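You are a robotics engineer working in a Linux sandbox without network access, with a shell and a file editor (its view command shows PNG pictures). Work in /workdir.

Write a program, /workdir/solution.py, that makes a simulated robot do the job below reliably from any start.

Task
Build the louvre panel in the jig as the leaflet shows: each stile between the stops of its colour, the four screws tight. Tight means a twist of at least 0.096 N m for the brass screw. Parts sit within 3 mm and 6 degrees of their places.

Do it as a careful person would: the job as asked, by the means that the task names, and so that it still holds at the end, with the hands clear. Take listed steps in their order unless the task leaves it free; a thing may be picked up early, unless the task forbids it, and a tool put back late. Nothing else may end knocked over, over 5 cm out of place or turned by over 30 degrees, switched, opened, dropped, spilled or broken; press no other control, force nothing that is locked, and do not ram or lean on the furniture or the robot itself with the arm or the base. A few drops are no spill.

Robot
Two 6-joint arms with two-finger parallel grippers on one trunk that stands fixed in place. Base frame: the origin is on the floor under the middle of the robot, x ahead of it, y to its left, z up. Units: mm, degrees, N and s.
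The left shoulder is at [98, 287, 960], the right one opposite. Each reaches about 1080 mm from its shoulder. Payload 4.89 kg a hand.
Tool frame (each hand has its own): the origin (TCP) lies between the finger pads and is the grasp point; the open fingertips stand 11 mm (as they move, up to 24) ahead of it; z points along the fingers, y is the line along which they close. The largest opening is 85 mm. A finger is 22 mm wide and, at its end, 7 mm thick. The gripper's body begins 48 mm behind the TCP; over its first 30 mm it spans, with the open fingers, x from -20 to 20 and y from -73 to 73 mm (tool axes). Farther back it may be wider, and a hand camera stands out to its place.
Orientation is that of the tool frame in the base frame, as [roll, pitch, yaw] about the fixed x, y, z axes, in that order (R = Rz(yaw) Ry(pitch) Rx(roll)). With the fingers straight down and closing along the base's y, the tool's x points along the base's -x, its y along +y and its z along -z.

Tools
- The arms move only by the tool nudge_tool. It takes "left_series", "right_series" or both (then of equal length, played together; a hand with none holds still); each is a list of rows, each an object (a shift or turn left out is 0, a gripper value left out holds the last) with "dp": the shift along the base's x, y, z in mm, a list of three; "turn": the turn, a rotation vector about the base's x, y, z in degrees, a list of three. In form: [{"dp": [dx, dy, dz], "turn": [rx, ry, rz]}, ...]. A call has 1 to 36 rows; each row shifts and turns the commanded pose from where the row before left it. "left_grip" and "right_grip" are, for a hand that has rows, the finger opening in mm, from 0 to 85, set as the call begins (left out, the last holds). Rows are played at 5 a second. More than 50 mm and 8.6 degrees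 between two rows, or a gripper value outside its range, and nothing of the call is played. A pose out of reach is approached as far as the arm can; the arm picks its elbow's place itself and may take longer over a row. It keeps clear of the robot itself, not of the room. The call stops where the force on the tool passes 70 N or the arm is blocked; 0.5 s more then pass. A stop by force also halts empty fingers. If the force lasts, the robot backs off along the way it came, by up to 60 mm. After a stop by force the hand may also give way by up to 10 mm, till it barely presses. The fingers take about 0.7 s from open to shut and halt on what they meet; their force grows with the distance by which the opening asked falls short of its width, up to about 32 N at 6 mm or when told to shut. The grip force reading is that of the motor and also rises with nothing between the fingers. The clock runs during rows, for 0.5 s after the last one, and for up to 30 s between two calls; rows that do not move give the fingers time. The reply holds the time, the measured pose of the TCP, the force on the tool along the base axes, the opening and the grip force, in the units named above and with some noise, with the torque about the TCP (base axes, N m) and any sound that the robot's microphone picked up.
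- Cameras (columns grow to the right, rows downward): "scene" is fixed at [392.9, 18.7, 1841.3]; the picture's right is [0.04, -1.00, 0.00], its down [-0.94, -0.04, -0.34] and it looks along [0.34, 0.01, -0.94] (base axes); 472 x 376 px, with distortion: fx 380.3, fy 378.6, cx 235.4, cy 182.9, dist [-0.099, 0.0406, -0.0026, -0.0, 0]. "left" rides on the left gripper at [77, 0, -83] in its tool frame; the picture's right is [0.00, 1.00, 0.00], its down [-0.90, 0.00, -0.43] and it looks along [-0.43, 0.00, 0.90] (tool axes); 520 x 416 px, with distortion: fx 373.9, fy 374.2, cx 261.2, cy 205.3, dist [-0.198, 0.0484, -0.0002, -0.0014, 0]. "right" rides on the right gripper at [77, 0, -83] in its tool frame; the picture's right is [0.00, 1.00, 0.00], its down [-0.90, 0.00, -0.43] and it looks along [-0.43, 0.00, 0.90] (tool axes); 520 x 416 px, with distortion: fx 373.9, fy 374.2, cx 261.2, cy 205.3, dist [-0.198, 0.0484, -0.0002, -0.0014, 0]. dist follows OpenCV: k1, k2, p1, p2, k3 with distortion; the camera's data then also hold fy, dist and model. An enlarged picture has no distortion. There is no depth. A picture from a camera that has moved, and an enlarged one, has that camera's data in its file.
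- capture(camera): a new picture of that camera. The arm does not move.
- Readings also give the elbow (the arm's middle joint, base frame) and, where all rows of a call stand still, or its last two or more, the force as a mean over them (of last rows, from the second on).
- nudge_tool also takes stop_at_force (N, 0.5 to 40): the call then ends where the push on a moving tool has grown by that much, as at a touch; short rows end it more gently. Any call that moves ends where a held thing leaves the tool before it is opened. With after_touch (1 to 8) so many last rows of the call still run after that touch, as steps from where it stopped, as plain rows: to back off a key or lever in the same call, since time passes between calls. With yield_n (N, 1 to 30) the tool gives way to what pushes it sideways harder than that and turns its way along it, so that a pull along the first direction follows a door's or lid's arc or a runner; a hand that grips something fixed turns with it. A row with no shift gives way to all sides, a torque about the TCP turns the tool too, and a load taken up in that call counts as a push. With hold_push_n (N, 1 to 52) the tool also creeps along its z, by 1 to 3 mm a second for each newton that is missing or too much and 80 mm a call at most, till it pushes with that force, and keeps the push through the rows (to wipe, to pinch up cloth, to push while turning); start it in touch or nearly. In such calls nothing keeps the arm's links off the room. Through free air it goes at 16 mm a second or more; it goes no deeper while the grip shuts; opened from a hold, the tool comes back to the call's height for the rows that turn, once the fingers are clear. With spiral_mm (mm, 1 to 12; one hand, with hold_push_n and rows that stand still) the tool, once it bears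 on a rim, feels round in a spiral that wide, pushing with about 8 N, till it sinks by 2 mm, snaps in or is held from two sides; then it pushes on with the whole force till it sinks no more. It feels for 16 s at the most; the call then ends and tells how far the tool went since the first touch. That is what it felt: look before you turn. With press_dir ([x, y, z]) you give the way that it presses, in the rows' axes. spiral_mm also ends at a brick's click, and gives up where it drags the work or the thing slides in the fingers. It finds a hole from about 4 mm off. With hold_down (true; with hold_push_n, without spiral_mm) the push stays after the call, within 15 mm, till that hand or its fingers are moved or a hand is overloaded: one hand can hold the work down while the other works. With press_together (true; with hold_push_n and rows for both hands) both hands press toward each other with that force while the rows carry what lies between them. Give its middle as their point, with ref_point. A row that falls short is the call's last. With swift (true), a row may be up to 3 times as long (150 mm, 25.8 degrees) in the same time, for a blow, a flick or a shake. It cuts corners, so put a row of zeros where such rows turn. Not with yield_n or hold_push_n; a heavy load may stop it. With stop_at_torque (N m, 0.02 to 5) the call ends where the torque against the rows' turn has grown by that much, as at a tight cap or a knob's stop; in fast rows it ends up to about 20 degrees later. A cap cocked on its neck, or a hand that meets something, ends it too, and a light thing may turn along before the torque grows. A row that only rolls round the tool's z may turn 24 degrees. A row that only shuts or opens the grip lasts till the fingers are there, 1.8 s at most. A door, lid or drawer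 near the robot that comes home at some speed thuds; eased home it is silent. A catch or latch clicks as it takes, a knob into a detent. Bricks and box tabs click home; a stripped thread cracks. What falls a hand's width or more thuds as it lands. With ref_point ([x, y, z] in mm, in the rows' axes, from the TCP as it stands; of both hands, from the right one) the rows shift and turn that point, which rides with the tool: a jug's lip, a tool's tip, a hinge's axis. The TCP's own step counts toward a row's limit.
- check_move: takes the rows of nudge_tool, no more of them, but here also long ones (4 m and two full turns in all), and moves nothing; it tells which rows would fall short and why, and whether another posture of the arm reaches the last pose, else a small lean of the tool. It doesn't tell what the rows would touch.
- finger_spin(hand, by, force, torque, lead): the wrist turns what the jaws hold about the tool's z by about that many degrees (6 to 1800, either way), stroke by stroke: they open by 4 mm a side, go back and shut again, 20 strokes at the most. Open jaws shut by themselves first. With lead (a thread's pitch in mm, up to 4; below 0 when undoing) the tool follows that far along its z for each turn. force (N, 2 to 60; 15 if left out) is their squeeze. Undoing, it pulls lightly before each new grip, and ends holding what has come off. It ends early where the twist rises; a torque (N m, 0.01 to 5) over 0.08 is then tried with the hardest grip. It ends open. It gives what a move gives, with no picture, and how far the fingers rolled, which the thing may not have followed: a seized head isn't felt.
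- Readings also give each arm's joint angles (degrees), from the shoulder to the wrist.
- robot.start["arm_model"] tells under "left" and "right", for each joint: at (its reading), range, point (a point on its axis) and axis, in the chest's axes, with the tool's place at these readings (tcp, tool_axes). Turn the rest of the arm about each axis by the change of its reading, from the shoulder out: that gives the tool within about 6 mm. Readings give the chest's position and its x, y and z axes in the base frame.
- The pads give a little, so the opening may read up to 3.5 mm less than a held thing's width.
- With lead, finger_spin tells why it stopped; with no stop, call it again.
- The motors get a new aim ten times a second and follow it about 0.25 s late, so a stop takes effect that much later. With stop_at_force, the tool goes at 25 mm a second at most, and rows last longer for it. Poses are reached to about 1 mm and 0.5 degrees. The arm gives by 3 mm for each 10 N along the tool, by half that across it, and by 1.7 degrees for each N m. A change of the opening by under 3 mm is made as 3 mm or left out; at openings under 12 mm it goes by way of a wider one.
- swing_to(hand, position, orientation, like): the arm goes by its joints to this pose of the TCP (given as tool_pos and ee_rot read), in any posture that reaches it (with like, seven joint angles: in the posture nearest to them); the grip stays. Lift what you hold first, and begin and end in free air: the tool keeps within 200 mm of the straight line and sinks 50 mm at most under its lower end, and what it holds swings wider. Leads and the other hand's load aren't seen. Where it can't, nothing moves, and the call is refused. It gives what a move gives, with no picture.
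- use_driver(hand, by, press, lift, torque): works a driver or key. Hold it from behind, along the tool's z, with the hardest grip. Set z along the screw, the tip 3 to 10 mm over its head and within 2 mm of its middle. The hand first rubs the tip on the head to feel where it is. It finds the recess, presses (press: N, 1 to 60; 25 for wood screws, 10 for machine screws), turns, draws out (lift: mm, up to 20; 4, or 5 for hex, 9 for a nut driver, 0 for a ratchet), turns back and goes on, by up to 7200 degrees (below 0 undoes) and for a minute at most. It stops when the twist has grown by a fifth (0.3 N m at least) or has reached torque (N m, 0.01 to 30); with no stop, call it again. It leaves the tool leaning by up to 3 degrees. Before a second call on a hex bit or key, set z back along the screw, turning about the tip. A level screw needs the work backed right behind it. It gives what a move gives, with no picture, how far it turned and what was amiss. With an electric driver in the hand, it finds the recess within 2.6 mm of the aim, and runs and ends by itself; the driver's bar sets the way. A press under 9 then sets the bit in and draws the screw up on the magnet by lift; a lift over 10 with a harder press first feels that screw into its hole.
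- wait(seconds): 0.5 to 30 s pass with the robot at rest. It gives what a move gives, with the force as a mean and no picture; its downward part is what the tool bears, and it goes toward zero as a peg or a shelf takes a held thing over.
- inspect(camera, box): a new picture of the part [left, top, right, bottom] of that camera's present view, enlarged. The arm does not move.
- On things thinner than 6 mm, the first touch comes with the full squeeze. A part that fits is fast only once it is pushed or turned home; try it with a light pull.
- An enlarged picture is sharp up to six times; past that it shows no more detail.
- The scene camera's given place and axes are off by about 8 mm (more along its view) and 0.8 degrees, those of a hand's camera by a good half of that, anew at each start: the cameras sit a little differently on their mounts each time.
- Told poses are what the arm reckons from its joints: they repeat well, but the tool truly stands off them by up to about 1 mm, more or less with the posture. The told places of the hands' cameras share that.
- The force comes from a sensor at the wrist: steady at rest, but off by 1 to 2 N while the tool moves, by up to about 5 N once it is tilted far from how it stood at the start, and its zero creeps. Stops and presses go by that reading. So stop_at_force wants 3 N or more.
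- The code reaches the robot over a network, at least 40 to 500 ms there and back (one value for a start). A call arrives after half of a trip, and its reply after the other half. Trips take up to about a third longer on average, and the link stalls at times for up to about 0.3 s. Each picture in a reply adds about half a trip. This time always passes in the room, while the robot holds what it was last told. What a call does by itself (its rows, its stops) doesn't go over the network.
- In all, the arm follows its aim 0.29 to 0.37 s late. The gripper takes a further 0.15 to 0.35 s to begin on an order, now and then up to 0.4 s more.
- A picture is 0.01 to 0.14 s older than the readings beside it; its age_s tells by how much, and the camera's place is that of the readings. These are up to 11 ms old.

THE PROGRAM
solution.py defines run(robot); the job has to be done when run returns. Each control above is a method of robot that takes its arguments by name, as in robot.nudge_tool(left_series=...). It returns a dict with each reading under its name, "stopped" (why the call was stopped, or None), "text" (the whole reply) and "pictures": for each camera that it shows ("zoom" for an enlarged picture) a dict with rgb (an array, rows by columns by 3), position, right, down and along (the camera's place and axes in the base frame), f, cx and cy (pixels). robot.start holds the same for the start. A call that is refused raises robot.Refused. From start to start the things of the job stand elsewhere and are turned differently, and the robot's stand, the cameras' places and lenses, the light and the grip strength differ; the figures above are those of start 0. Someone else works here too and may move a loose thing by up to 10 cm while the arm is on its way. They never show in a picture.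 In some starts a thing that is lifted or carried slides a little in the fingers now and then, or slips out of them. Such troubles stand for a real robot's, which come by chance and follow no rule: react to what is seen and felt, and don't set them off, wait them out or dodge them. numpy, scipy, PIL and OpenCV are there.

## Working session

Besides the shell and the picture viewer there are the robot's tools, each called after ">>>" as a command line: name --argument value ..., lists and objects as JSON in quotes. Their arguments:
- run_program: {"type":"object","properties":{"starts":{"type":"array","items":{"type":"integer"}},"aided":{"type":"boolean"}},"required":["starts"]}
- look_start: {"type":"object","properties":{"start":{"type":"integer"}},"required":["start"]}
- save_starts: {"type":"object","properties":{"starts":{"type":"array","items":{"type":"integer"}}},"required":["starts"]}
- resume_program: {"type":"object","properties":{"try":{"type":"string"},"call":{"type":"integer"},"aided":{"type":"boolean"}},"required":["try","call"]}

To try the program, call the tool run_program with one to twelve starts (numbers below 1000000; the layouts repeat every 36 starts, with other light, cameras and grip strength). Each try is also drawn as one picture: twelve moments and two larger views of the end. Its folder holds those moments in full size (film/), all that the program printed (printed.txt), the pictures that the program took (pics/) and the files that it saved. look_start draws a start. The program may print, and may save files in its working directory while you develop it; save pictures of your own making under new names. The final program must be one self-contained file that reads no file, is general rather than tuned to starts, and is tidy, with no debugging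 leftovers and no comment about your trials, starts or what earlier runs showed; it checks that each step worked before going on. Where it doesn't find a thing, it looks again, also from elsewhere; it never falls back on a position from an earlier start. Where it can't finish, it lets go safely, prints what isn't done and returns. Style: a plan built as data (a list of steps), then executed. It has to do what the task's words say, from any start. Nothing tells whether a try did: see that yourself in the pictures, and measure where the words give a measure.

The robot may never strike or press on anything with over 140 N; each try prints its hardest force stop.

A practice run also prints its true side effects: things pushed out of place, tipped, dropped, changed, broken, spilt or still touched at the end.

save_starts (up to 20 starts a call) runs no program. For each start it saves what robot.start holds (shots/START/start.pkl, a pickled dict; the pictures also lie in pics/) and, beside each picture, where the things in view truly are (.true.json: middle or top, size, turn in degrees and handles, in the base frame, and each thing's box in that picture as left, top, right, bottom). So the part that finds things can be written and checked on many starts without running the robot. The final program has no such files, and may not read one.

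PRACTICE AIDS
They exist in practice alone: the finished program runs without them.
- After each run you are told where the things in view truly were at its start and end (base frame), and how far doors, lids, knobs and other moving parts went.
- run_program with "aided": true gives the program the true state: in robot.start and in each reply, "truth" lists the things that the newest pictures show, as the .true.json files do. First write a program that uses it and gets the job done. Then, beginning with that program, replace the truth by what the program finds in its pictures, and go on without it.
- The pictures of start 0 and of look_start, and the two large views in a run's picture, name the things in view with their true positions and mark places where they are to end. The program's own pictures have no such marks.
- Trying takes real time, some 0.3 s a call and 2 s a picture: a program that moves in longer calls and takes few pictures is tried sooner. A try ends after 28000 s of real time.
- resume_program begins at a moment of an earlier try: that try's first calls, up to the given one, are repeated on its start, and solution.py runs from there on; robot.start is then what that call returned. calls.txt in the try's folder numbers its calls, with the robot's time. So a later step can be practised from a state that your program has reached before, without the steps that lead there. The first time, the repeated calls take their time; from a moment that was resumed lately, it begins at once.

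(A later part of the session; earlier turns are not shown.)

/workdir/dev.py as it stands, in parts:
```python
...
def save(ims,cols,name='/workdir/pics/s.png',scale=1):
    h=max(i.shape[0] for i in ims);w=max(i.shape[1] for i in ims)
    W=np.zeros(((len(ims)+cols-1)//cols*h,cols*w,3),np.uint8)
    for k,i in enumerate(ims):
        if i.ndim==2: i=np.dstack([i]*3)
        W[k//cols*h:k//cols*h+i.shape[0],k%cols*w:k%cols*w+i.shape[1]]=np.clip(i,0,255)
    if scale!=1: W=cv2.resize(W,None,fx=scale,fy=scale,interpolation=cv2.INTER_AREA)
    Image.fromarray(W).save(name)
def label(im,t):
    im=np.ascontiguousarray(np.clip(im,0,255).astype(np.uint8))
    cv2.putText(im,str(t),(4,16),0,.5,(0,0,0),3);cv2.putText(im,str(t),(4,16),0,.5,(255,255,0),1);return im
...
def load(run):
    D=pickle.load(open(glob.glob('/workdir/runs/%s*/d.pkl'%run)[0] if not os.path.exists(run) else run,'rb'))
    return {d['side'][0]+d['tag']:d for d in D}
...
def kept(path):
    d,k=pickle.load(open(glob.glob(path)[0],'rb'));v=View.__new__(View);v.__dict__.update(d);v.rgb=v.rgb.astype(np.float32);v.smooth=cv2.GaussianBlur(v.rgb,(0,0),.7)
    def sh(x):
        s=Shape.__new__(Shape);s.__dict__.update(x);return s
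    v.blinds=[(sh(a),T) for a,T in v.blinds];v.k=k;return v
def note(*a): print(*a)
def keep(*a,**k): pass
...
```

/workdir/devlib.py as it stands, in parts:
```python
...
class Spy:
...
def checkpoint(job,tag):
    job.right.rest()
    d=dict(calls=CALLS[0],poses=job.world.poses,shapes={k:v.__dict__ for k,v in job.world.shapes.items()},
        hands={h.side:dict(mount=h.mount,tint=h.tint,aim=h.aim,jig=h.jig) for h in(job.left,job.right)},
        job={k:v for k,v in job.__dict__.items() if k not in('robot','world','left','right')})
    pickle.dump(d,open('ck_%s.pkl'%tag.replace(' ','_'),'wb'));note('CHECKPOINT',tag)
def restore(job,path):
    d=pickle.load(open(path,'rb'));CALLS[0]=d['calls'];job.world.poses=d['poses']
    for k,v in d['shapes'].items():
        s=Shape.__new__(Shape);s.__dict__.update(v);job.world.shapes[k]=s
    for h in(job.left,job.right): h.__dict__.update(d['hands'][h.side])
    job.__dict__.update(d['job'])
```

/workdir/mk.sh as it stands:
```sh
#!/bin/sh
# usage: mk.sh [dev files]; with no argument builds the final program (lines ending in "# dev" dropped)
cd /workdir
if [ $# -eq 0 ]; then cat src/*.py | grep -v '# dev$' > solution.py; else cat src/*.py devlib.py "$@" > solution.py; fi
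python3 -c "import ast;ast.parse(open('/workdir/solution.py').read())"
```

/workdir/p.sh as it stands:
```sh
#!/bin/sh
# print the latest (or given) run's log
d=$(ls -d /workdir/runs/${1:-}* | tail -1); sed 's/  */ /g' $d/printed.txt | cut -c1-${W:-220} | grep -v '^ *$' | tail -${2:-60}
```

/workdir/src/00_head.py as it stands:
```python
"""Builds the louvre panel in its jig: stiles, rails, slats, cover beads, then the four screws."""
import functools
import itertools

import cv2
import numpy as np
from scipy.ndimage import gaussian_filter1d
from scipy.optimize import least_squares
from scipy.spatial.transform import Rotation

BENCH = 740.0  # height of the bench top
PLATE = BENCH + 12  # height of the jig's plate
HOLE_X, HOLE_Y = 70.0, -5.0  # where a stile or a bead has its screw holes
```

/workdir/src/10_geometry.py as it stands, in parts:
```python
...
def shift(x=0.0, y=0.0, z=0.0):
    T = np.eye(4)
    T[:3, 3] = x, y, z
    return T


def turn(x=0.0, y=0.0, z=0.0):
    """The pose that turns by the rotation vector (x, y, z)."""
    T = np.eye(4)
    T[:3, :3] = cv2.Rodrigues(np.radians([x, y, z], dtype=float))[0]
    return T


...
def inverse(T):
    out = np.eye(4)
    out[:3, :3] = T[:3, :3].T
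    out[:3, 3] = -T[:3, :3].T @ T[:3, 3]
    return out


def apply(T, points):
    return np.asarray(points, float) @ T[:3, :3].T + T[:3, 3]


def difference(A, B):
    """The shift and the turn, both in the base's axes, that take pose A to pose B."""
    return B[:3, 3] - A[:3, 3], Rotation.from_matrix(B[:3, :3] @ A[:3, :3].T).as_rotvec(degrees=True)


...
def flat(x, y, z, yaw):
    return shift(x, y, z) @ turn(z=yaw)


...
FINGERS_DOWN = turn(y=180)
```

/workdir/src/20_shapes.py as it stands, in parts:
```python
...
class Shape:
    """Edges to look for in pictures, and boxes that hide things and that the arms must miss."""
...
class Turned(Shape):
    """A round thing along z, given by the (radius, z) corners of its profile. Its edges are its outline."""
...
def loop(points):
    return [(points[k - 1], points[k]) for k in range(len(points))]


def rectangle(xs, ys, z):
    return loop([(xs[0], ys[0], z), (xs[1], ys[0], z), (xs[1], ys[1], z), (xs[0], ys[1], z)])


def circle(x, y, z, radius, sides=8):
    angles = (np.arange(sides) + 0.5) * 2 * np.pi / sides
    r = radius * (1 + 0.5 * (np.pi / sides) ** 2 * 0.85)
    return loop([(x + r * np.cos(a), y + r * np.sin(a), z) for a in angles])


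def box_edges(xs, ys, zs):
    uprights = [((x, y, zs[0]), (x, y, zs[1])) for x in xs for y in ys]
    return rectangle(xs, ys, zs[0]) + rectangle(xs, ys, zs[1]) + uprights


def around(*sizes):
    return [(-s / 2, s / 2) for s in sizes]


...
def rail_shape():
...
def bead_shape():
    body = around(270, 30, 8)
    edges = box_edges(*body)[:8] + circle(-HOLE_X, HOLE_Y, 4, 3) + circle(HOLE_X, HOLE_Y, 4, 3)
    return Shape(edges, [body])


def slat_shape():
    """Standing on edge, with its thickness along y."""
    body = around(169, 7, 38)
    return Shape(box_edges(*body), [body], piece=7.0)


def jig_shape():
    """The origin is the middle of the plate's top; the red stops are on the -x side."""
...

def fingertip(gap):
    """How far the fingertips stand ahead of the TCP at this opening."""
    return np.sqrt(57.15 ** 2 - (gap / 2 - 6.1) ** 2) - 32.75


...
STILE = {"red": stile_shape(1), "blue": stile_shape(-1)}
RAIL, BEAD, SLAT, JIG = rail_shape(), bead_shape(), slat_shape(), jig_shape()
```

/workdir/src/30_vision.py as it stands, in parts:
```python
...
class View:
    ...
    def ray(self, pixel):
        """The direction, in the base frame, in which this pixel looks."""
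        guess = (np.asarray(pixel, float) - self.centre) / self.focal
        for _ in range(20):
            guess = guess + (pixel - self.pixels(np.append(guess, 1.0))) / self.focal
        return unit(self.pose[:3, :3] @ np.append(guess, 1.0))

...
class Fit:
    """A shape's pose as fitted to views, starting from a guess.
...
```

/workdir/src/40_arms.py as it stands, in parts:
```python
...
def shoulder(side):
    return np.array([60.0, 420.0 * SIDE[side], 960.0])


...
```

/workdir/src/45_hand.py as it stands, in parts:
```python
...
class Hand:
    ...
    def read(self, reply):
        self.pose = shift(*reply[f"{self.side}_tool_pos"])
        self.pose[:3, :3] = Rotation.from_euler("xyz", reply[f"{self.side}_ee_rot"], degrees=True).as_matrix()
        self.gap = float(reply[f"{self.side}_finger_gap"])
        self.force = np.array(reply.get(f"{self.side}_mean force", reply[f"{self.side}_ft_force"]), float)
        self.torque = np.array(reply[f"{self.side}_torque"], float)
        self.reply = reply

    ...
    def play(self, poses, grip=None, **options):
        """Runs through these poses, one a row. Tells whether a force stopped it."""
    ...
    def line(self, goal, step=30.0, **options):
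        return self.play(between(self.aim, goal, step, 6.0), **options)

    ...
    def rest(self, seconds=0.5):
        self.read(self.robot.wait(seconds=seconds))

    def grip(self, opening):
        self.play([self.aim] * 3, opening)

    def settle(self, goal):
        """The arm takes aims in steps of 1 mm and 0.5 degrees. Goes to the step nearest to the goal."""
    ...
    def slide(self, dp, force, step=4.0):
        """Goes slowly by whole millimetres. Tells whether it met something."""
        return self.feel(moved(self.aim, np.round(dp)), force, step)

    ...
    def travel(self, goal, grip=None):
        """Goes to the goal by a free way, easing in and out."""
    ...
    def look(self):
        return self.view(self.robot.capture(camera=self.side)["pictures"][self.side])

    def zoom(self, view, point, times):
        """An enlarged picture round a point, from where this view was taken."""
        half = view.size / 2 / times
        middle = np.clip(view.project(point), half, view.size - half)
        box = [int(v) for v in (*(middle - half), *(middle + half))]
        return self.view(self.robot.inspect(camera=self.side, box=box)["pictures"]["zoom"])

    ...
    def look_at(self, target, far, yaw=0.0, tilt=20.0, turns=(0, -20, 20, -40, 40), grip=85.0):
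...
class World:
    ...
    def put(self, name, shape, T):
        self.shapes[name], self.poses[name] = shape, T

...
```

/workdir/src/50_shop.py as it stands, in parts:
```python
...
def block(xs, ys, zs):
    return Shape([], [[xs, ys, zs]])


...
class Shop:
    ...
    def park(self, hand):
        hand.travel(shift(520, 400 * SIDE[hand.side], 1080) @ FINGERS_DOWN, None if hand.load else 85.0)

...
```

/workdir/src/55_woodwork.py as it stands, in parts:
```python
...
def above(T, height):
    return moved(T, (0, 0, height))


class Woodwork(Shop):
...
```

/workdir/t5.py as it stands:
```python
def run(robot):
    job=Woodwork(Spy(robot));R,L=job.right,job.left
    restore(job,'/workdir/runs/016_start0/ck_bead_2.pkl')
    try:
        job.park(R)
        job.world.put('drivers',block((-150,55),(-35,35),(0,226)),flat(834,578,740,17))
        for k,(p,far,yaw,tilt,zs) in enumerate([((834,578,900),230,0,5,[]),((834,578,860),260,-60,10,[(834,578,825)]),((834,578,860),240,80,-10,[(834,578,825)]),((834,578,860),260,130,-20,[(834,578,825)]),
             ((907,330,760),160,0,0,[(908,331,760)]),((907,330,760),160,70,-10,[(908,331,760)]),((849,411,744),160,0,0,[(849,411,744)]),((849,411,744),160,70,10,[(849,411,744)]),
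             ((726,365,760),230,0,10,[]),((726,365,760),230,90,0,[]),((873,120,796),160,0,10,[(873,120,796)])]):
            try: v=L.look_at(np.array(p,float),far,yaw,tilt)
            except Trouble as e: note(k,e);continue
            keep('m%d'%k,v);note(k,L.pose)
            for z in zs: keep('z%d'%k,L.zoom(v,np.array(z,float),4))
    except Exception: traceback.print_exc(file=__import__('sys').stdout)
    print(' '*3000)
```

View /workdir/pics/s.png

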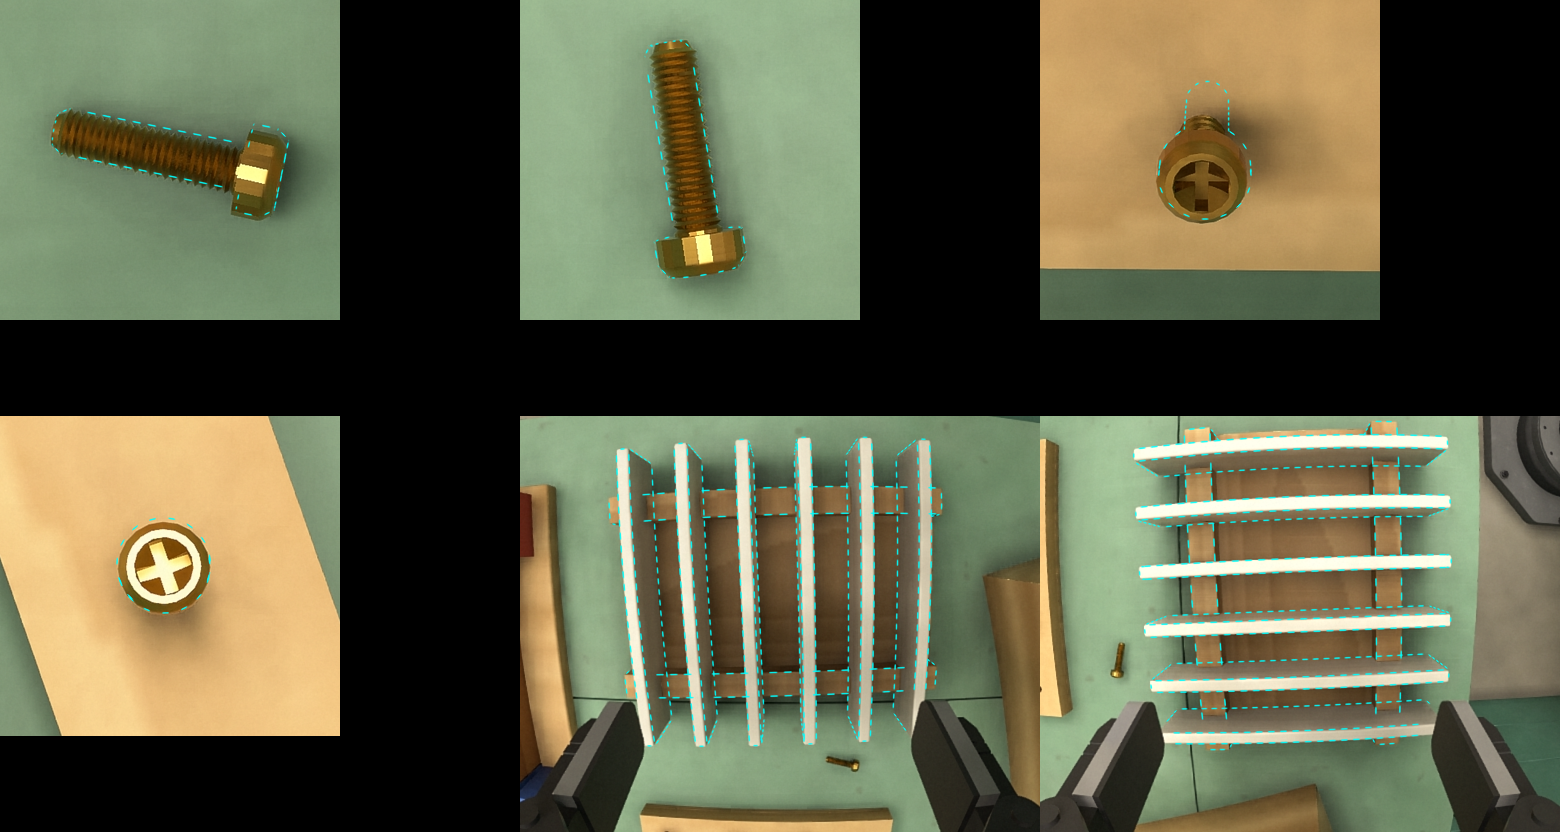

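```bash
cd /workdir && python3 - <<'E'
p='/workdir/src/20_shapes.py';s=open(p).read()
s=s.replace('''def fingertip(gap):''','''def comb_shape():
    """The origin is on the bench; the slats stand across it, 32 mm apart."""
    racks = [[(-100, 100), (47.4 * s, 62.6 * s), (0, 22)] for s in (-1, 1)]
    return Shape([edge for rack in racks for edge in rectangle(*rack[:2], 22)], [*racks, [(-92, 92), (-50, 50), (0, 4)]])


def plain_block(length, width, height):
    body = [*around(length, width), (0, height)]
    return Shape(box_edges(*body), [body])


def driver_shape():
    """The electric driver, upright, with the middle of the cross on its top at the origin."""
    edges = []
    for s in (-1, 1):
        edges += loop([(21 * s, -13, -94), (21 * s, 13, -94), (21 * s, 13, -30), (21 * s, -13, -30)])
        for swap in (slice(None), slice(None, None, -1)):
            strokes = [((1.1 * s, t * 1.1), (1.1 * s, t * 5)) for t in (-1, 1)] + [((5 * s, -1.1), (5 * s, 1.1))]
            edges += [((*a[swap], 0), (*b[swap], 0)) for a, b in strokes]
    boxes = [[(-21, 21), (-21, 21), (-118, 0)], [(-13, 13), (-34, 34), (-146, -118)], [(-3, 3), (-3, 3), (-BIT, -146)]]
    return Shape(edges, boxes, piece=6.0)


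def fingertip(gap):''')
s=s.replace('''RAIL, BEAD, SLAT, JIG = rail_shape(), bead_shape(), slat_shape(), jig_shape()''','''RAIL, BEAD, SLAT, JIG = rail_shape(), bead_shape(), slat_shape(), jig_shape()
COMB, DRIVER, SCREW_BLOCK, TOOL_BLOCK = comb_shape(), driver_shape(), plain_block(190, 32, 15), plain_block(190, 70, 70)
SCREW = Turned([(1.8, -12), (2.4, -11), (2.4, 8.1), (4.65, 8.15), (4.65, 10.7), (3.7, 12)], 2.5)
HOLE = Shape(circle(0, 0, 0, 3, 12), [[(-3, 3), (-3, 3), (-1, -0.5)]])''')
open(p,'w').write(s)
p='/workdir/src/00_head.py';s=open(p).read()
s=s.replace("HOLE_X, HOLE_Y","BIT = 215.0  # from the electric driver's top to its tip\nHOLE_X, HOLE_Y")
open(p,'w').write(s)
E
cat > t6.py <<'E'
def screw_grasp(tilt,x0,d):
    return shift(z=10)@turn(y=-tilt)@FINGERS_DOWN@shift(-x0,0,d-fingertip(9))
def heading(h,p):
    d=np.array(p[:2])-shoulder(h.side)[:2];return np.degrees(np.arctan2(d[1],d[0]))
def run(robot):
    job=Woodwork(Spy(robot));R,L=job.right,job.left;W=job.world
    restore(job,'/workdir/runs/016_start0/ck_bead_2.pkl')
    try:
        job.park(R)
        W.put('drivers',block((-140,55),(-35,35),(0,228)),flat(833.5,577.5,740,17.6))
        W.put('comb',block((-100,100),(-85,85),(0,46)),flat(726,365,740,-88))
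        W.put('block',SCREW_BLOCK,flat(908.5,356,740,-90.8))
        for p,hole,tilt in(((908,331),(873,-20),20),((907,281),(873,120),10)):
            v=L.look_at(np.array([*hole,796.]),160,heading(L,hole),10);f=Fit(HOLE,shift(*hole,796),[v],(3,3,0,0,0,0));note('hole',f.pose,f.share);H=f.pose[:3,3]
            v=L.look_at(np.array([*p,760.]),160,0,10);f=Fit(SCREW,shift(*p,756),[v],(2,2,0,1,1,0),[(SCREW_BLOCK,W.poses['block'])]);note('screw',f.pose,f.share)
            S=flat(*f.pose[:3,3],0);g=screw_grasp(tilt,3,4.5);goal=S@g
            L.travel(above(goal,30),18);L.settle(above(goal,30));v=L.look();keep('hover',v)
            f=Fit(SCREW,S,[v],(2,2,0,1,1,0),[(SCREW_BLOCK,W.poses['block'])]);note('screw',f.pose,f.share)
            note(L.slide((0,0,-30),5));L.grip(0);note('grip',L.gap,L.force,np.r_[difference(goal,L.pose)])
            L.load=SCREW,inverse(L.pose)@S
            L.line(above(L.aim,16),4);L.line(above(L.aim,40),20)
            goal=flat(*H[:2],796+12,heading(L,hole))@inverse(L.load[1])
            L.travel(above(goal,12));L.settle(above(goal,12));v=L.look();keep('held',v);z=L.zoom(v,apply(L.pose@L.load[1],(0,0,-8)),3);keep('heldz',z)
            for w in(v,z):
                f=Fit(SCREW,L.pose@L.load[1],[w],(1.5,.5,1.5,3,5,0));note('in hand',f.share,np.r_[difference(L.pose@L.load[1],f.pose)],f.spread,'tip',apply(f.pose,(0,0,-12)))
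                f=Fit(HOLE,shift(*H),[w],(3,3,0,0,0,0));note('hole',f.pose,f.share)
            met=L.slide((0,0,-10),4);met=met or L.slide((0,0,-12),4,1);note('down',met,L.force,np.r_[difference(goal,L.pose)])
            v=L.look();keep('down',L.zoom(v,H,3))
            L.grip(18);L.load=None;L.line(above(L.aim,30),10);L.rest();v=L.look();keep('free',L.zoom(v,H,3))
            note([t for t in job.robot.truth if 'screw' in t['name'] and t['centre'][2]>780])
        checkpoint(job,'two')
    except Exception: traceback.print_exc(file=__import__('sys').stdout)
    print(' '*3000)
E
./mk.sh t6.py
```

```text
(no output)
```

>>> resume_program --try "016_start0" --call 198 --aided true

```text
start 0: the program ran to its end; ended at 483 s after 56 calls; force stops 0; side effects: none; picture: runs/018_start0/film.png
truly, at the start (base frame, mm): red-tipped stile middle [796.0, -178.0, 758.0], turned -1.0 degrees; louvre rail middle [849.0, -435.0, 758.0], turned -84.0 degrees; cover bead middle [757.0, -305.0, 754.0], turned 0.0 degrees; blue-tipped stile middle [808.0, -233.0, 758.0], turned -180.0 degrees; louvre rail middle [729.0, -519.0, 758.0], turned 80.0 degrees; cover bead middle [758.0, -367.0, 754.0], turned 0.0 degrees; louvre slat middle [724.0, 445.0, 767.0], turned -90.0 degrees; louvre slat middle [725.0, 413.0, 767.0], turned -90.0 degrees; louvre slat middle [726.0, 381.0, 767.0], turned -90.0 degrees; louvre slat middle [727.0, 349.0, 767.0], turned -90.0 degrees; louvre slat middle [728.0, 317.0, 767.0], turned -90.0 degrees; louvre slat middle [729.0, 285.0, 767.0], turned -90.0 degrees; brass screw middle [849.0, 411.0, 743.0], turned -167.0 degrees; brass screw middle [909.0, 381.0, 756.0], turned -91.0 degrees; brass screw middle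 [908.0, 331.0, 756.0], turned -91.0 degrees; brass screw middle [907.0, 281.0, 756.0], turned -91.0 degrees
truly, at the end (base frame, mm): red-tipped stile middle [688.0, 50.0, 770.0], turned -90.0 degrees; louvre rail middle [778.0, -70.0, 770.0], turned -90.0 degrees; cover bead middle [867.0, 50.0, 792.0], turned 90.0 degrees; blue-tipped stile middle [868.0, 50.0, 770.0], turned -90.0 degrees; louvre rail middle [778.0, 170.0, 770.0], turned -90.0 degrees; cover bead middle [688.0, 51.0, 792.0], turned -90.0 degrees; louvre slat middle [725.0, 413.0, 767.0], turned -90.0 degrees; louvre slat middle [726.0, 381.0, 767.0], turned -90.0 degrees; louvre slat middle [727.0, 349.0, 767.0], turned -90.0 degrees; louvre slat middle [728.0, 317.0, 767.0], turned -90.0 degrees; louvre slat middle [729.0, 285.0, 767.0], turned -90.0 degrees; brass screw middle [873.0, -20.0, 799.0], turned -120.0 degrees; brass screw middle [873.0, 120.0, 799.0], turned -111.0 degrees; leaflet middle [1052.0, 110.0, 873.0], turned -93.0 degrees; screw block middle [908.0, 356.0, 747.0], turned -91.0 degrees; slat comb middle [726.0, 365.0, 751.0], turned -88.0 degrees
```

```bash
cd /workdir && W=400 ./p.sh 018 && cat > show.py <<'E'
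from dev import *
fs=sorted(f for a in sys.argv[3:] for f in glob.glob('runs/'+a))
save([label(kept(f).rgb if f.endswith('pkl') else np.array(Image.open(f).convert('RGB')),os.path.basename(f)[:-4]) for f in fs],int(sys.argv[1]),scale=float(sys.argv[2]))
E
python3 show.py 5 .65 '018*/v*'
```

```text
[202 408] hole <[873.2 -20.1 796. ] r[0. 0. 0.]> 1.00
[205 413] screw <[908.4 330.7 756. ] r[0. 0. 0.]> 0.99
[208 416] screw <[908.1 331.2 756. ] r[-0. -0. 0.]> 0.99
[209 420] False
[210 422] grip 8.80 [ 0.38 -0.96 0.19] [ 0.09 0.3 -1.2 0. -0.1 0.1 ]
[217 431] in hand 1.00 [ 0.17 -0.08 0.11 -1.05 -0.5 -0. ] [1.1 0.13 0.84 1.19 1.87 0. ] tip [873.09 -20. 808.5 ]
[217 431] hole <[873.3 -20.2 796. ] r[0. 0. 0.]> 1.00
[217 431] in hand 0.65 [-0.05 0.1 0.24 -1.47 -0.93 -0.01] [0.73 0.05 0.54 0.5 0.84 0. ] tip [872.95 -19.91 808.64]
[217 431] hole <[873.5 -20.1 796. ] r[-0. -0. 0.]> 0.91
[219 437] down False [ 0. -1.7 0.8] [-0.33 -0.02 -9.4 0.3 -0.05 0.03]
[226 443] [{'name': 'brass screw', 'centre': [873.0, -20.0, 799.0], 'size': [9.0, 9.0, 24.0], 'yaw': -120.0, 'tilt': 0, 'foot_top_z': [787.0, 811.0]}]
[229 447] hole <[872.9 120.9 796. ] r[0. 0. 0.]> 1.00
[232 452] screw <[907.5 280.9 756. ] r[0. 0. 0.]> 1.00
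[236 457] screw <[907.3 280.7 756. ] r[ 0. -0. -0.]> 0.83
[237 460] False
[238 462] grip 9.20 [ 0.13 -0.52 0.2 ] [ 0.52 0.03 -0.5 -0.1 -0.1 0.18]
[244 469] in hand 1.00 [ 0.04 -0.19 0.2 -0.15 -0.25 0. ] [0.96 0.12 1.01 1.12 1.41 0. ] tip [873.11 120.83 808.2 ]
[244 469] hole <[873.2 120.8 796. ] r[-0. -0. 0.]> 1.00
[244 469] in hand 0.67 [-0.16 0.12 0.74 0.1 -0.05 0. ] [0.64 0.05 0.65 0.4 0.58 0. ] tip [872.88 121.19 808.74]
[244 469] hole <[873.4 120.9 796. ] r[-0. -0. -0.]> 0.92
[246 475] down False [ 0.1 -3.2 2.3] [-0.02 -0.41 -9. -0.35 -0.09 0.2 ]
[253 481] [{'name': 'brass screw', 'centre': [873.0, -20.0, 799.0], 'size': [9.0, 9.0, 24.0], 'yaw': -120.0, 'tilt': 0, 'foot_top_z': [787.0, 811.0]}, {'name': 'brass screw', 'centre': [873.0, 120.0, 799.0], 'size': [9.0, 9.0, 24.0], 'yaw': -111.0, 'tilt': 0, 'foot_top_z': [787.0, 811.0]}]
[254 483] CHECKPOINT two
```

View /workdir/pics/s.png

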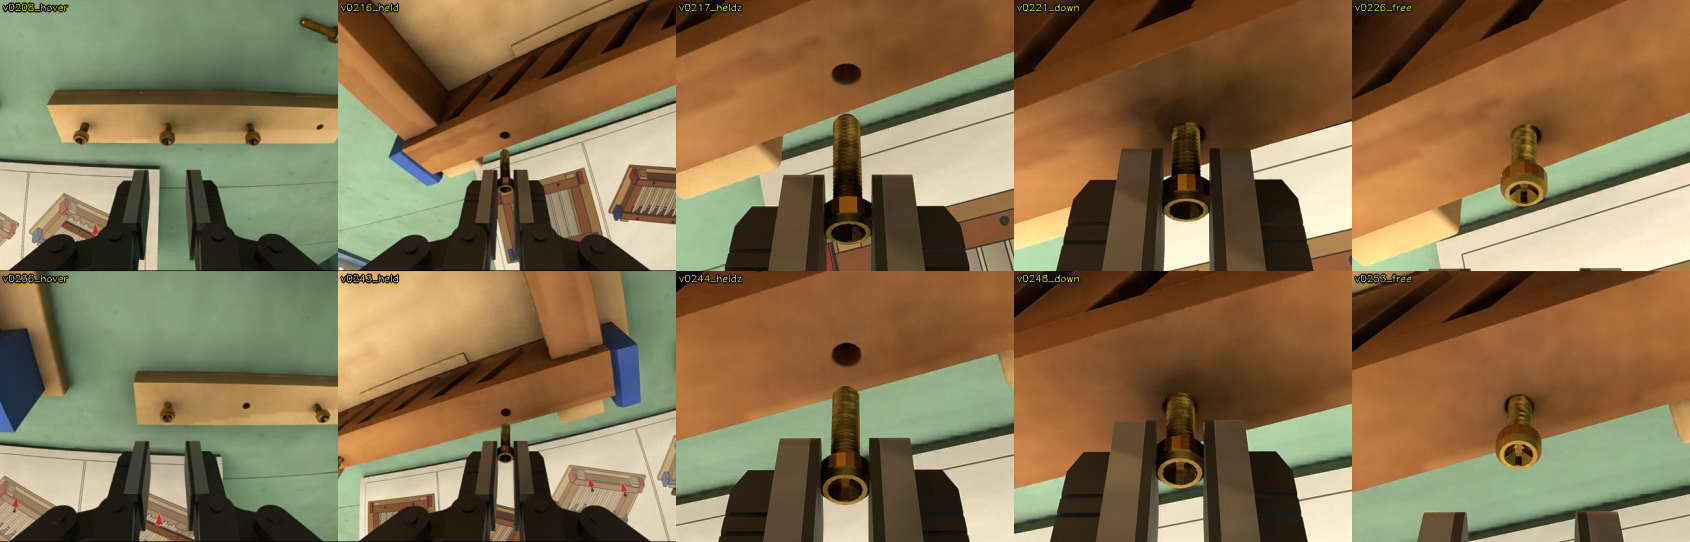

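```bash
cd /workdir && cat > t7.py <<'E'
def heading(h,p):
    d=np.array(p[:2])-shoulder(h.side)[:2];return np.degrees(np.arctan2(d[1],d[0]))
def tr(job,w): note([{k:v for k,v in t.items() if k not in('box','size')} for t in job.robot.truth if w in t['name'] and t['centre'][2]>770])
def run(robot):
    job=Woodwork(Spy(robot));R,L=job.right,job.left;W=job.world
    restore(job,'/workdir/runs/018_start0/ck_two.pkl')
    try:
        D=flat(833.4,577.5,966.5,17.6);g=shift(z=-32)@turn(y=-20)@FINGERS_DOWN;goal=D@g
        L.travel(above(goal,70),62);L.settle(above(goal,70));v=L.look();keep('hover',v)
        f=Fit(DRIVER,D,[v],(3,3,1,.5,.5,3));note('driver',f.pose,f.share,f.spread)
        note(L.slide((0,0,-70),5));L.grip(0);L.rest();note('grip',L.gap,L.force,L.torque,np.r_[difference(goal,L.pose)])
        L.load=DRIVER,g0(L,D)
        L.line(above(L.aim,20),5);L.line(above(L.aim,70),14);L.rest();note(L.force,L.torque)
        W.put('drivers',block((-140,55),(-35,35),(0,70)),flat(833.5,577.5,740,17.6));W.put('manual',block((-17,17),(-17,17),(0,197)),flat(754,554,740,17.6))
        v=L.look();keep('lifted',v)
        hole=(873.2,-20.1);goal=flat(*hole,811+BIT+15,heading(L,hole))@inverse(L.load[1])
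        L.travel(goal);L.settle(goal);v=L.look();keep('over',v);keep('overz',L.zoom(v,np.array([*hole,818]),4));tr(job,'driver')
        v=R.look_at(np.array([*hole,830.]),200,70,45);keep('side',v);keep('sidez',R.zoom(v,np.array([*hole,818]),3));tr(job,'driver')
        job.held=L.load[1]
        checkpoint(job,'over')
    except Exception: traceback.print_exc(file=__import__('sys').stdout)
    print(' '*3000)
def g0(L,D): return inverse(L.pose)@D
E
./mk.sh t7.py
```

```text
(no output)
```

>>> resume_program --try "018_start0" --call 254 --aided true

```text
start 0: the program ran to its end; ended at 520 s after 21 calls; force stops 0; side effects: lv tools power is still touched; picture: runs/019_start0/film.png
truly, at the start (base frame, mm): red-tipped stile middle [796.0, -178.0, 758.0], turned -1.0 degrees; louvre rail middle [849.0, -435.0, 758.0], turned -84.0 degrees; cover bead middle [757.0, -305.0, 754.0], turned 0.0 degrees; blue-tipped stile middle [808.0, -233.0, 758.0], turned -180.0 degrees; louvre rail middle [729.0, -519.0, 758.0], turned 80.0 degrees; cover bead middle [758.0, -367.0, 754.0], turned 0.0 degrees; louvre slat middle [724.0, 445.0, 767.0], turned -90.0 degrees; louvre slat middle [725.0, 413.0, 767.0], turned -90.0 degrees; louvre slat middle [726.0, 381.0, 767.0], turned -90.0 degrees; louvre slat middle [727.0, 349.0, 767.0], turned -90.0 degrees; louvre slat middle [728.0, 317.0, 767.0], turned -90.0 degrees; louvre slat middle [729.0, 285.0, 767.0], turned -90.0 degrees; brass screw middle [849.0, 411.0, 743.0], turned -167.0 degrees; brass screw middle [909.0, 381.0, 756.0], turned -91.0 degrees; brass screw middle [908.0, 331.0, 756.0], turned -91.0 degrees; brass screw middle [907.0, 281.0, 756.0], turned -91.0 degrees
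truly, at the end (base frame, mm): red-tipped stile middle [688.0, 50.0, 770.0], turned -90.0 degrees; louvre rail middle [778.0, -70.0, 770.0], turned -90.0 degrees; cover bead middle [867.0, 50.0, 792.0], turned 90.0 degrees; blue-tipped stile middle [868.0, 50.0, 770.0], turned -90.0 degrees; louvre rail middle [778.0, 170.0, 770.0], turned -90.0 degrees; cover bead middle [688.0, 51.0, 792.0], turned -90.0 degrees; louvre slat middle [724.0, 445.0, 767.0], turned -90.0 degrees; louvre slat middle [725.0, 413.0, 767.0], turned -90.0 degrees; louvre slat middle [726.0, 381.0, 767.0], turned -90.0 degrees; louvre slat middle [727.0, 349.0, 767.0], turned -90.0 degrees; louvre slat middle [728.0, 317.0, 767.0], turned -90.0 degrees; louvre slat middle [729.0, 285.0, 767.0], turned -90.0 degrees; brass screw middle [849.0, 411.0, 743.0], turned -167.0 degrees; brass screw middle [909.0, 381.0, 756.0], turned -91.0 degrees; brass screw middle [873.0, -20.0, 799.0], turned -120.0 degrees; brass screw middle [873.0, 120.0, 799.0], turned -111.0 degrees
truly, parts that move: way bar (green end pushed in: it drives in; red: o slides from -5 (shut) to 5 (open) mm: 5 at the start, 5 to 5 on the way, 5 at the end
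```

```bash
cd /workdir && W=500 ./p.sh 019; python3 show.py 3 .9 '019*/v*'
```

```text
[257 488] driver <[833.3 577.2 967.1] r[ 0.4 0.1 17. ]> 1.00 [0.53 0.17 0.57 0.26 0.28 0.89]
[258 494] False
[260 498] grip 45.20 [ 0.23 -0.6 0.01] [0.05 0.01 0.02] [-0.1 0.2 0. 0.06 0.12 0.13]
[263 503] [ 0.37 -0.41 -4.13] [0.06 0.01 0. ]
[270 512] [{'name': 'electric cross screwdriver', 'centre': [874.0, -20.0, 973.0], 'yaw': -29.0, 'tilt': 0, 'foot_top_z': [906.0, 1040.0]}]
[274 518] []
[275 520] CHECKPOINT over
```

View /workdir/pics/s.png

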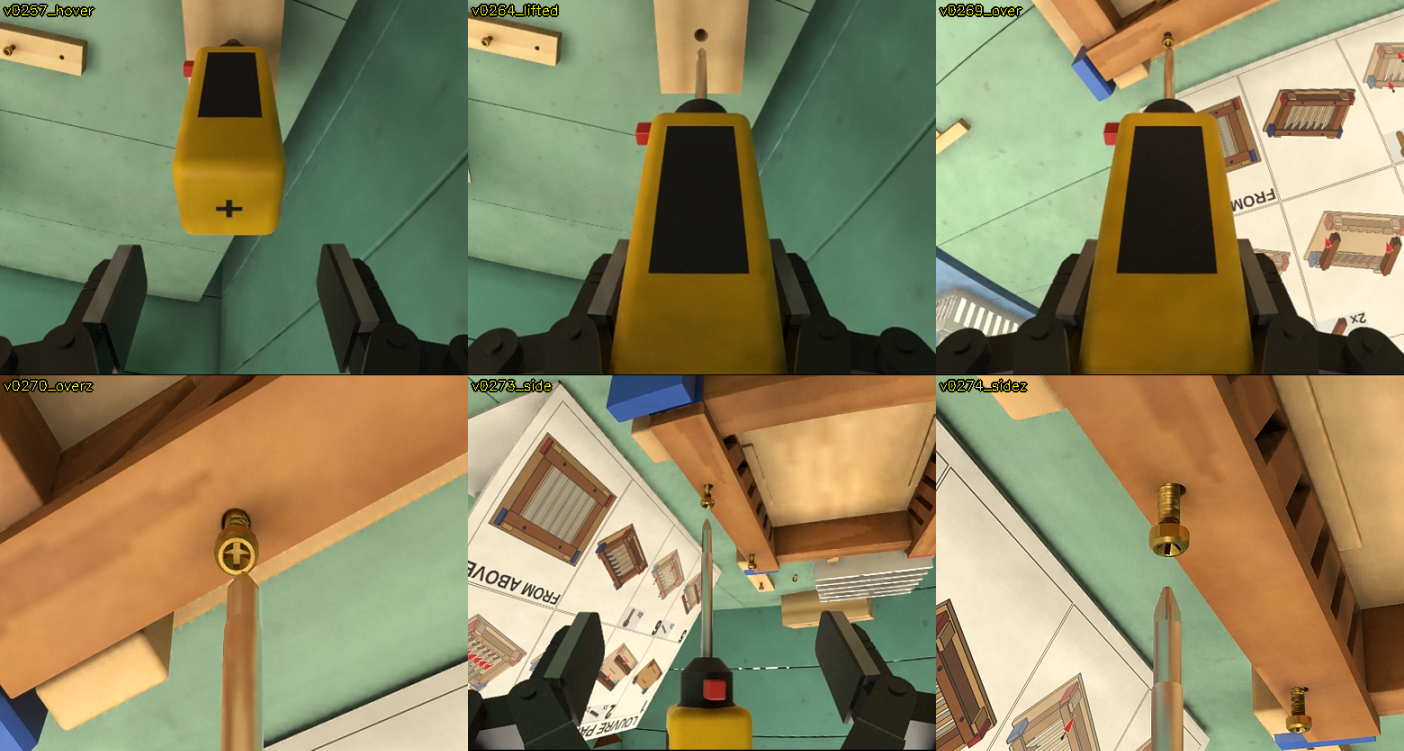

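```bash
cd /workdir && cat > q5.py <<'E'
from dev import *
a,b=kept('runs/019*/v0270*'),kept('runs/019*/v0274*')
def tri(ps):
    A=np.zeros((3,3));B=np.zeros(3)
    for v,p in ps:
        d=v.ray(np.array(p));P=np.eye(3)-np.outer(d,d);A+=P;B+=P@v.pose[:3,3]
    return np.linalg.solve(A,B)
print(tri([(a,(244/.9,(572-375)/.9)),(b,((1168-936)/.9,(586-375)/.9))]),tri([(a,(236/.9,(555-375)/.9)),(b,((1169-936)/.9,(544-375)/.9))]))
print(a.tool)
E
python3 q5.py; cat > t8.py <<'E'
def tr(job,w): note([{k:v for k,v in t.items() if k not in('box','size')} for t in job.robot.truth if w in t['name'] and t['centre'][2]>770])
def run(robot):
    job=Woodwork(Spy(robot));R,L=job.right,job.left;W=job.world
    restore(job,'/workdir/runs/019_start0/ck_over.pkl')
    try:
        L.slide((0,0,-9),5);P=L.pose
        v=R.look();keep('before',R.zoom(v,np.array([873,-20,812]),3))
        r=job.robot.use_driver(hand='left',by=7200,press=10,lift=4);L.read(r);L.aim=L.pose
        print(r['text'][:1500]);note(np.r_[difference(P,L.pose)],L.gap)
        keep('after',R.zoom(v,np.array([873,-20,812]),3));tr(job,'screw');keep('own',L.look());tr(job,'driver')
    except Exception: traceback.print_exc(file=__import__('sys').stdout)
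    print(' '*3000)
E
./mk.sh t8.py
```

```text
[873.49 -18.02 820.65] [872.93 -19.59 811.17]
[[  -0.83    0.47    0.3   873.51]
 [   0.45    0.88   -0.16  -20.17]
 [  -0.33    0.     -0.94 1008.17]
 [   0.      0.      0.      1.  ]]
```

>>> resume_program --try "019_start0" --call 275 --aided true

```text
start 0: the program ran to its end; ended at 555 s after 6 calls; force stops 0; side effects: lv tools power is still touched; picture: runs/020_start0/film.png
truly, at the start (base frame, mm): red-tipped stile middle [796.0, -178.0, 758.0], turned -1.0 degrees; louvre rail middle [849.0, -435.0, 758.0], turned -84.0 degrees; cover bead middle [757.0, -305.0, 754.0], turned 0.0 degrees; blue-tipped stile middle [808.0, -233.0, 758.0], turned -180.0 degrees; louvre rail middle [729.0, -519.0, 758.0], turned 80.0 degrees; cover bead middle [758.0, -367.0, 754.0], turned 0.0 degrees; louvre slat middle [724.0, 445.0, 767.0], turned -90.0 degrees; louvre slat middle [725.0, 413.0, 767.0], turned -90.0 degrees; louvre slat middle [726.0, 381.0, 767.0], turned -90.0 degrees; louvre slat middle [727.0, 349.0, 767.0], turned -90.0 degrees; louvre slat middle [728.0, 317.0, 767.0], turned -90.0 degrees; louvre slat middle [729.0, 285.0, 767.0], turned -90.0 degrees; brass screw middle [849.0, 411.0, 743.0], turned -167.0 degrees; brass screw middle [909.0, 381.0, 756.0], turned -91.0 degrees; brass screw middle [908.0, 331.0, 756.0], turned -91.0 degrees; brass screw middle [907.0, 281.0, 756.0], turned -91.0 degrees
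truly, at the end (base frame, mm): red-tipped stile middle [688.0, 50.0, 770.0], turned -90.0 degrees; louvre rail middle [777.0, -70.0, 770.0], turned -90.0 degrees; cover bead middle [866.0, 50.0, 793.0], turned 90.0 degrees; blue-tipped stile middle [868.0, 49.0, 771.0], turned -90.0 degrees; louvre rail middle [777.0, 170.0, 770.0], turned -90.0 degrees; cover bead middle [688.0, 51.0, 792.0], turned -90.0 degrees; louvre slat middle [724.0, 445.0, 767.0], turned -90.0 degrees; louvre slat middle [725.0, 413.0, 767.0], turned -90.0 degrees; louvre slat middle [726.0, 381.0, 767.0], turned -90.0 degrees; louvre slat middle [727.0, 349.0, 767.0], turned -90.0 degrees; louvre slat middle [728.0, 317.0, 767.0], turned -90.0 degrees; louvre slat middle [729.0, 285.0, 767.0], turned -90.0 degrees; brass screw middle [849.0, 411.0, 743.0], turned -167.0 degrees; brass screw middle [909.0, 381.0, 756.0], turned -91.0 degrees; brass screw middle [872.0, -21.0, 789.0], turned 162.0 degrees; brass screw middle [872.0, 119.0, 800.0], turned -111.0 degrees
truly, parts that move: way bar (green end pushed in: it drives in; red: o slides from -5 (shut) to 5 (open) mm: 5 at the start, 5 to 5 on the way, 5 at the end
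```

```bash
cd /workdir && W=700 ./p.sh 020; python3 show.py 3 .8 '020*/v*'
```

```text
[279 554] SOUND click
[279 554] STOP use_driver the twist has grown
clock: 554.3
left_tool_pos: [850.4, -6.7, 985.9]
left_ee_rot: [-179.6, 29.9, 153.2]
left_ft_force: [0.6, -1.0, -4.4]
left_torque: [0.16, 0.04, 0.13]
left_finger_gap: 43.2
left_gripper_force: 30.9
left_joint angles: [18.6, 45.5, 0.0, 61.0, 136.1, 85.6, -7.2]
left_elbow: [344.8, 316.9, 1258.1]
right_tool_pos: [849.1, -86.2, 907.1]
right_ee_rot: [-179.6, 45.6, -109.5]
right_ft_force: [-0.6, 1.1, -3.0]
right_torque: [0.18, -0.16, -0.06]
right_finger_gap: 85.2
right_gripper_force: 0.0
right_joint angles: [2.9, 47.3, 0.0, 74.8, 143.9, 48.9, -59.1]
right_elbow: [372.0, -397.0, 1247.9]
chest position: [0.2, -0.1, 960.0]
chest axes: [[1.0, 0.0, -0.0001], [0.0, 1.0, 0.0], [0.0001, 0.0, 1.0]]
heard: click
turned: 0.0
stopped: the twist has grown
[279 554] [-22.4 13.4 -13.6 -5.24 -8.88 1.14] 43.20
[280 554] [{'name': 'brass screw', 'centre': [872.0, -21.0, 789.0], 'yaw': 162.0, 'tilt': 2, 'foot_top_z': [777.0, 801.0]}, {'name': 'brass screw', 'centre': [872.0, 119.0, 800.0], 'yaw': -111.0, 'tilt': 2, 'foot_top_z': [787.0, 812.0]}]
[281 554] []
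```

View /workdir/pics/s.png

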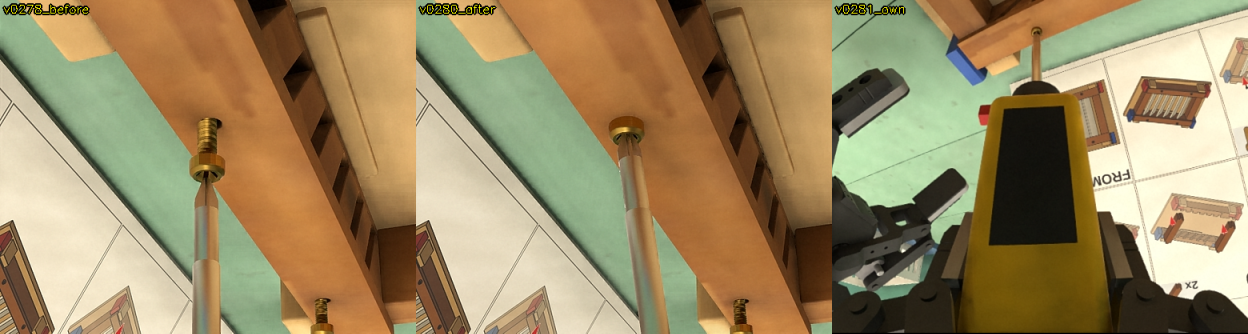

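```bash
cd /workdir && sed -i 's/^BIT = 215.0/BIT = 220.0/' src/00_head.py && cat > t8.py <<'E'
def tr(job,w): note([(t['centre'],t['yaw'],t['tilt']) for t in job.robot.truth if w in t['name'] and t['centre'][2]>760])
def run(robot):
    job=Woodwork(Spy(robot));R,L=job.right,job.left;W=job.world
    restore(job,'/workdir/runs/019_start0/ck_over.pkl')
    try:
        L.slide((0,-2,-6),5);P=L.pose
        v=R.look();keep('before',R.zoom(v,np.array([873,-20,812]),3))
        note(L.slide((0,0,-8),4,1),L.force,np.r_[difference(P,L.pose)])
        for k in range(6):
            L.play([L.aim]*15,hold_push_n=10,press_dir=[0,0,-1]);note(L.force,L.torque,np.r_[difference(P,L.pose)],L.gap)
            if k==0: print(L.reply['text'][-300:])
            keep('after',R.zoom(v,np.array([873,-20,812]),3));tr(job,'screw')
        keep('own',L.look());tr(job,'driver')
    except Exception: traceback.print_exc(file=__import__('sys').stdout)
    print(' '*3000)
E
./mk.sh t8.py
```

```text
(no output)
```

>>> resume_program --try "019_start0" --call 275 --aided true

```text
start 0: the program ran to its end; ended at 553 s after 17 calls; force stops 0; side effects: lv tools power is still touched; picture: runs/021_start0/film.png
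truly, at the start (base frame, mm): red-tipped stile middle [796.0, -178.0, 758.0], turned -1.0 degrees; louvre rail middle [849.0, -435.0, 758.0], turned -84.0 degrees; cover bead middle [757.0, -305.0, 754.0], turned 0.0 degrees; blue-tipped stile middle [808.0, -233.0, 758.0], turned -180.0 degrees; louvre rail middle [729.0, -519.0, 758.0], turned 80.0 degrees; cover bead middle [758.0, -367.0, 754.0], turned 0.0 degrees; louvre slat middle [724.0, 445.0, 767.0], turned -90.0 degrees; louvre slat middle [725.0, 413.0, 767.0], turned -90.0 degrees; louvre slat middle [726.0, 381.0, 767.0], turned -90.0 degrees; louvre slat middle [727.0, 349.0, 767.0], turned -90.0 degrees; louvre slat middle [728.0, 317.0, 767.0], turned -90.0 degrees; louvre slat middle [729.0, 285.0, 767.0], turned -90.0 degrees; brass screw middle [849.0, 411.0, 743.0], turned -167.0 degrees; brass screw middle [909.0, 381.0, 756.0], turned -91.0 degrees; brass screw middle [908.0, 331.0, 756.0], turned -91.0 degrees; brass screw middle [907.0, 281.0, 756.0], turned -91.0 degrees
truly, at the end (base frame, mm): red-tipped stile middle [688.0, 50.0, 770.0], turned -90.0 degrees; louvre rail middle [778.0, -70.0, 770.0], turned -90.0 degrees; cover bead middle [867.0, 50.0, 792.0], turned 90.0 degrees; blue-tipped stile middle [868.0, 50.0, 770.0], turned -90.0 degrees; louvre rail middle [778.0, 170.0, 770.0], turned -90.0 degrees; cover bead middle [688.0, 51.0, 792.0], turned -90.0 degrees; louvre slat middle [724.0, 445.0, 767.0], turned -90.0 degrees; louvre slat middle [725.0, 413.0, 767.0], turned -90.0 degrees; louvre slat middle [726.0, 381.0, 767.0], turned -90.0 degrees; louvre slat middle [727.0, 349.0, 767.0], turned -90.0 degrees; louvre slat middle [728.0, 317.0, 767.0], turned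 -90.0 degrees; louvre slat middle [729.0, 285.0, 767.0], turned -90.0 degrees; brass screw middle [849.0, 411.0, 743.0], turned -167.0 degrees; brass screw middle [909.0, 381.0, 756.0], turned -91.0 degrees; brass screw middle [873.0, -20.0, 788.0], turned 144.0 degrees; brass screw middle [873.0, 120.0, 799.0], turned -111.0 degrees
```

```bash
cd /workdir && W=300 ./p.sh 021; python3 show.py 4 .6 '021*/v*'
```

```text
[279 526] True [-0.2 -0.4 -1.2] [-0.5 0.2 -6.2 0.05 0.09 -0. ]
[280 530] [-0.43 -0.3 4.89] [0.06 0.1 0.03] [-0.8 0.6 -9.9 0.04 -0.13 0.03] 44.90
85.2
right_gripper_force: 0.2
right_joint angles: [2.9, 47.4, 0.0, 74.8, 143.9, 48.9, -59.1]
right_elbow: [372.0, -397.0, 1247.9]
left joints allow a turn about the tool's z of: [160.0, -180.0]
chest position: [-0.0, -0.1, 960.0]
chest axes: [[1.0, 0.0, 0.0001], [0.0, 1.0, 0.0], [-0.0001, 0.0, 1.0]]
[281 530] [([873.0, -20.0, 795.0], -57.0, 0), ([873.0, 120.0, 799.0], -111.0, 0)]
[282 534] [-0.51 -0.36 5.53] [0.08 0.07 0.05] [ -0.6 0.7 -15.2 -0.05 -0.09 0. ] 44.90
[283 534] [([873.0, -20.0, 790.0], 155.0, 0), ([873.0, 120.0, 799.0], -111.0, 0)]
[284 538] SOUND click
[284 538] [-0.33 -0.12 6.19] [0.12 0.09 0.42] [ -0.9 0.6 -16.8 -0.01 -0.22 0.73] 44.40
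[285 538] [([873.0, -20.0, 788.0], 144.0, 0), ([873.0, 120.0, 799.0], -111.0, 0)]
[286 543] [-0.1 -0.36 6.62] [0.15 0.25 0.39] [ -0.1 0.6 -16.9 -0. -0. 0.6] 44.40
[287 543] [([873.0, -20.0, 788.0], 144.0, 0), ([873.0, 120.0, 799.0], -111.0, 0)]
[288 547] [-0.31 -0.5 6.75] [0.14 0.13 0.35] [ -0.8 0.7 -16.6 -0.05 -0.09 0.5 ] 44.40
[289 547] [([873.0, -20.0, 788.0], 144.0, 0), ([873.0, 120.0, 799.0], -111.0, 0)]
[290 552] [-0.36 -0.52 7.02] [0.09 0.13 0.33] [ -0.7 0.8 -16.6 -0.09 -0.18 0.5 ] 44.40
[291 552] [([873.0, -20.0, 788.0], 144.0, 0), ([873.0, 120.0, 799.0], -111.0, 0)]
[292 552] []
```

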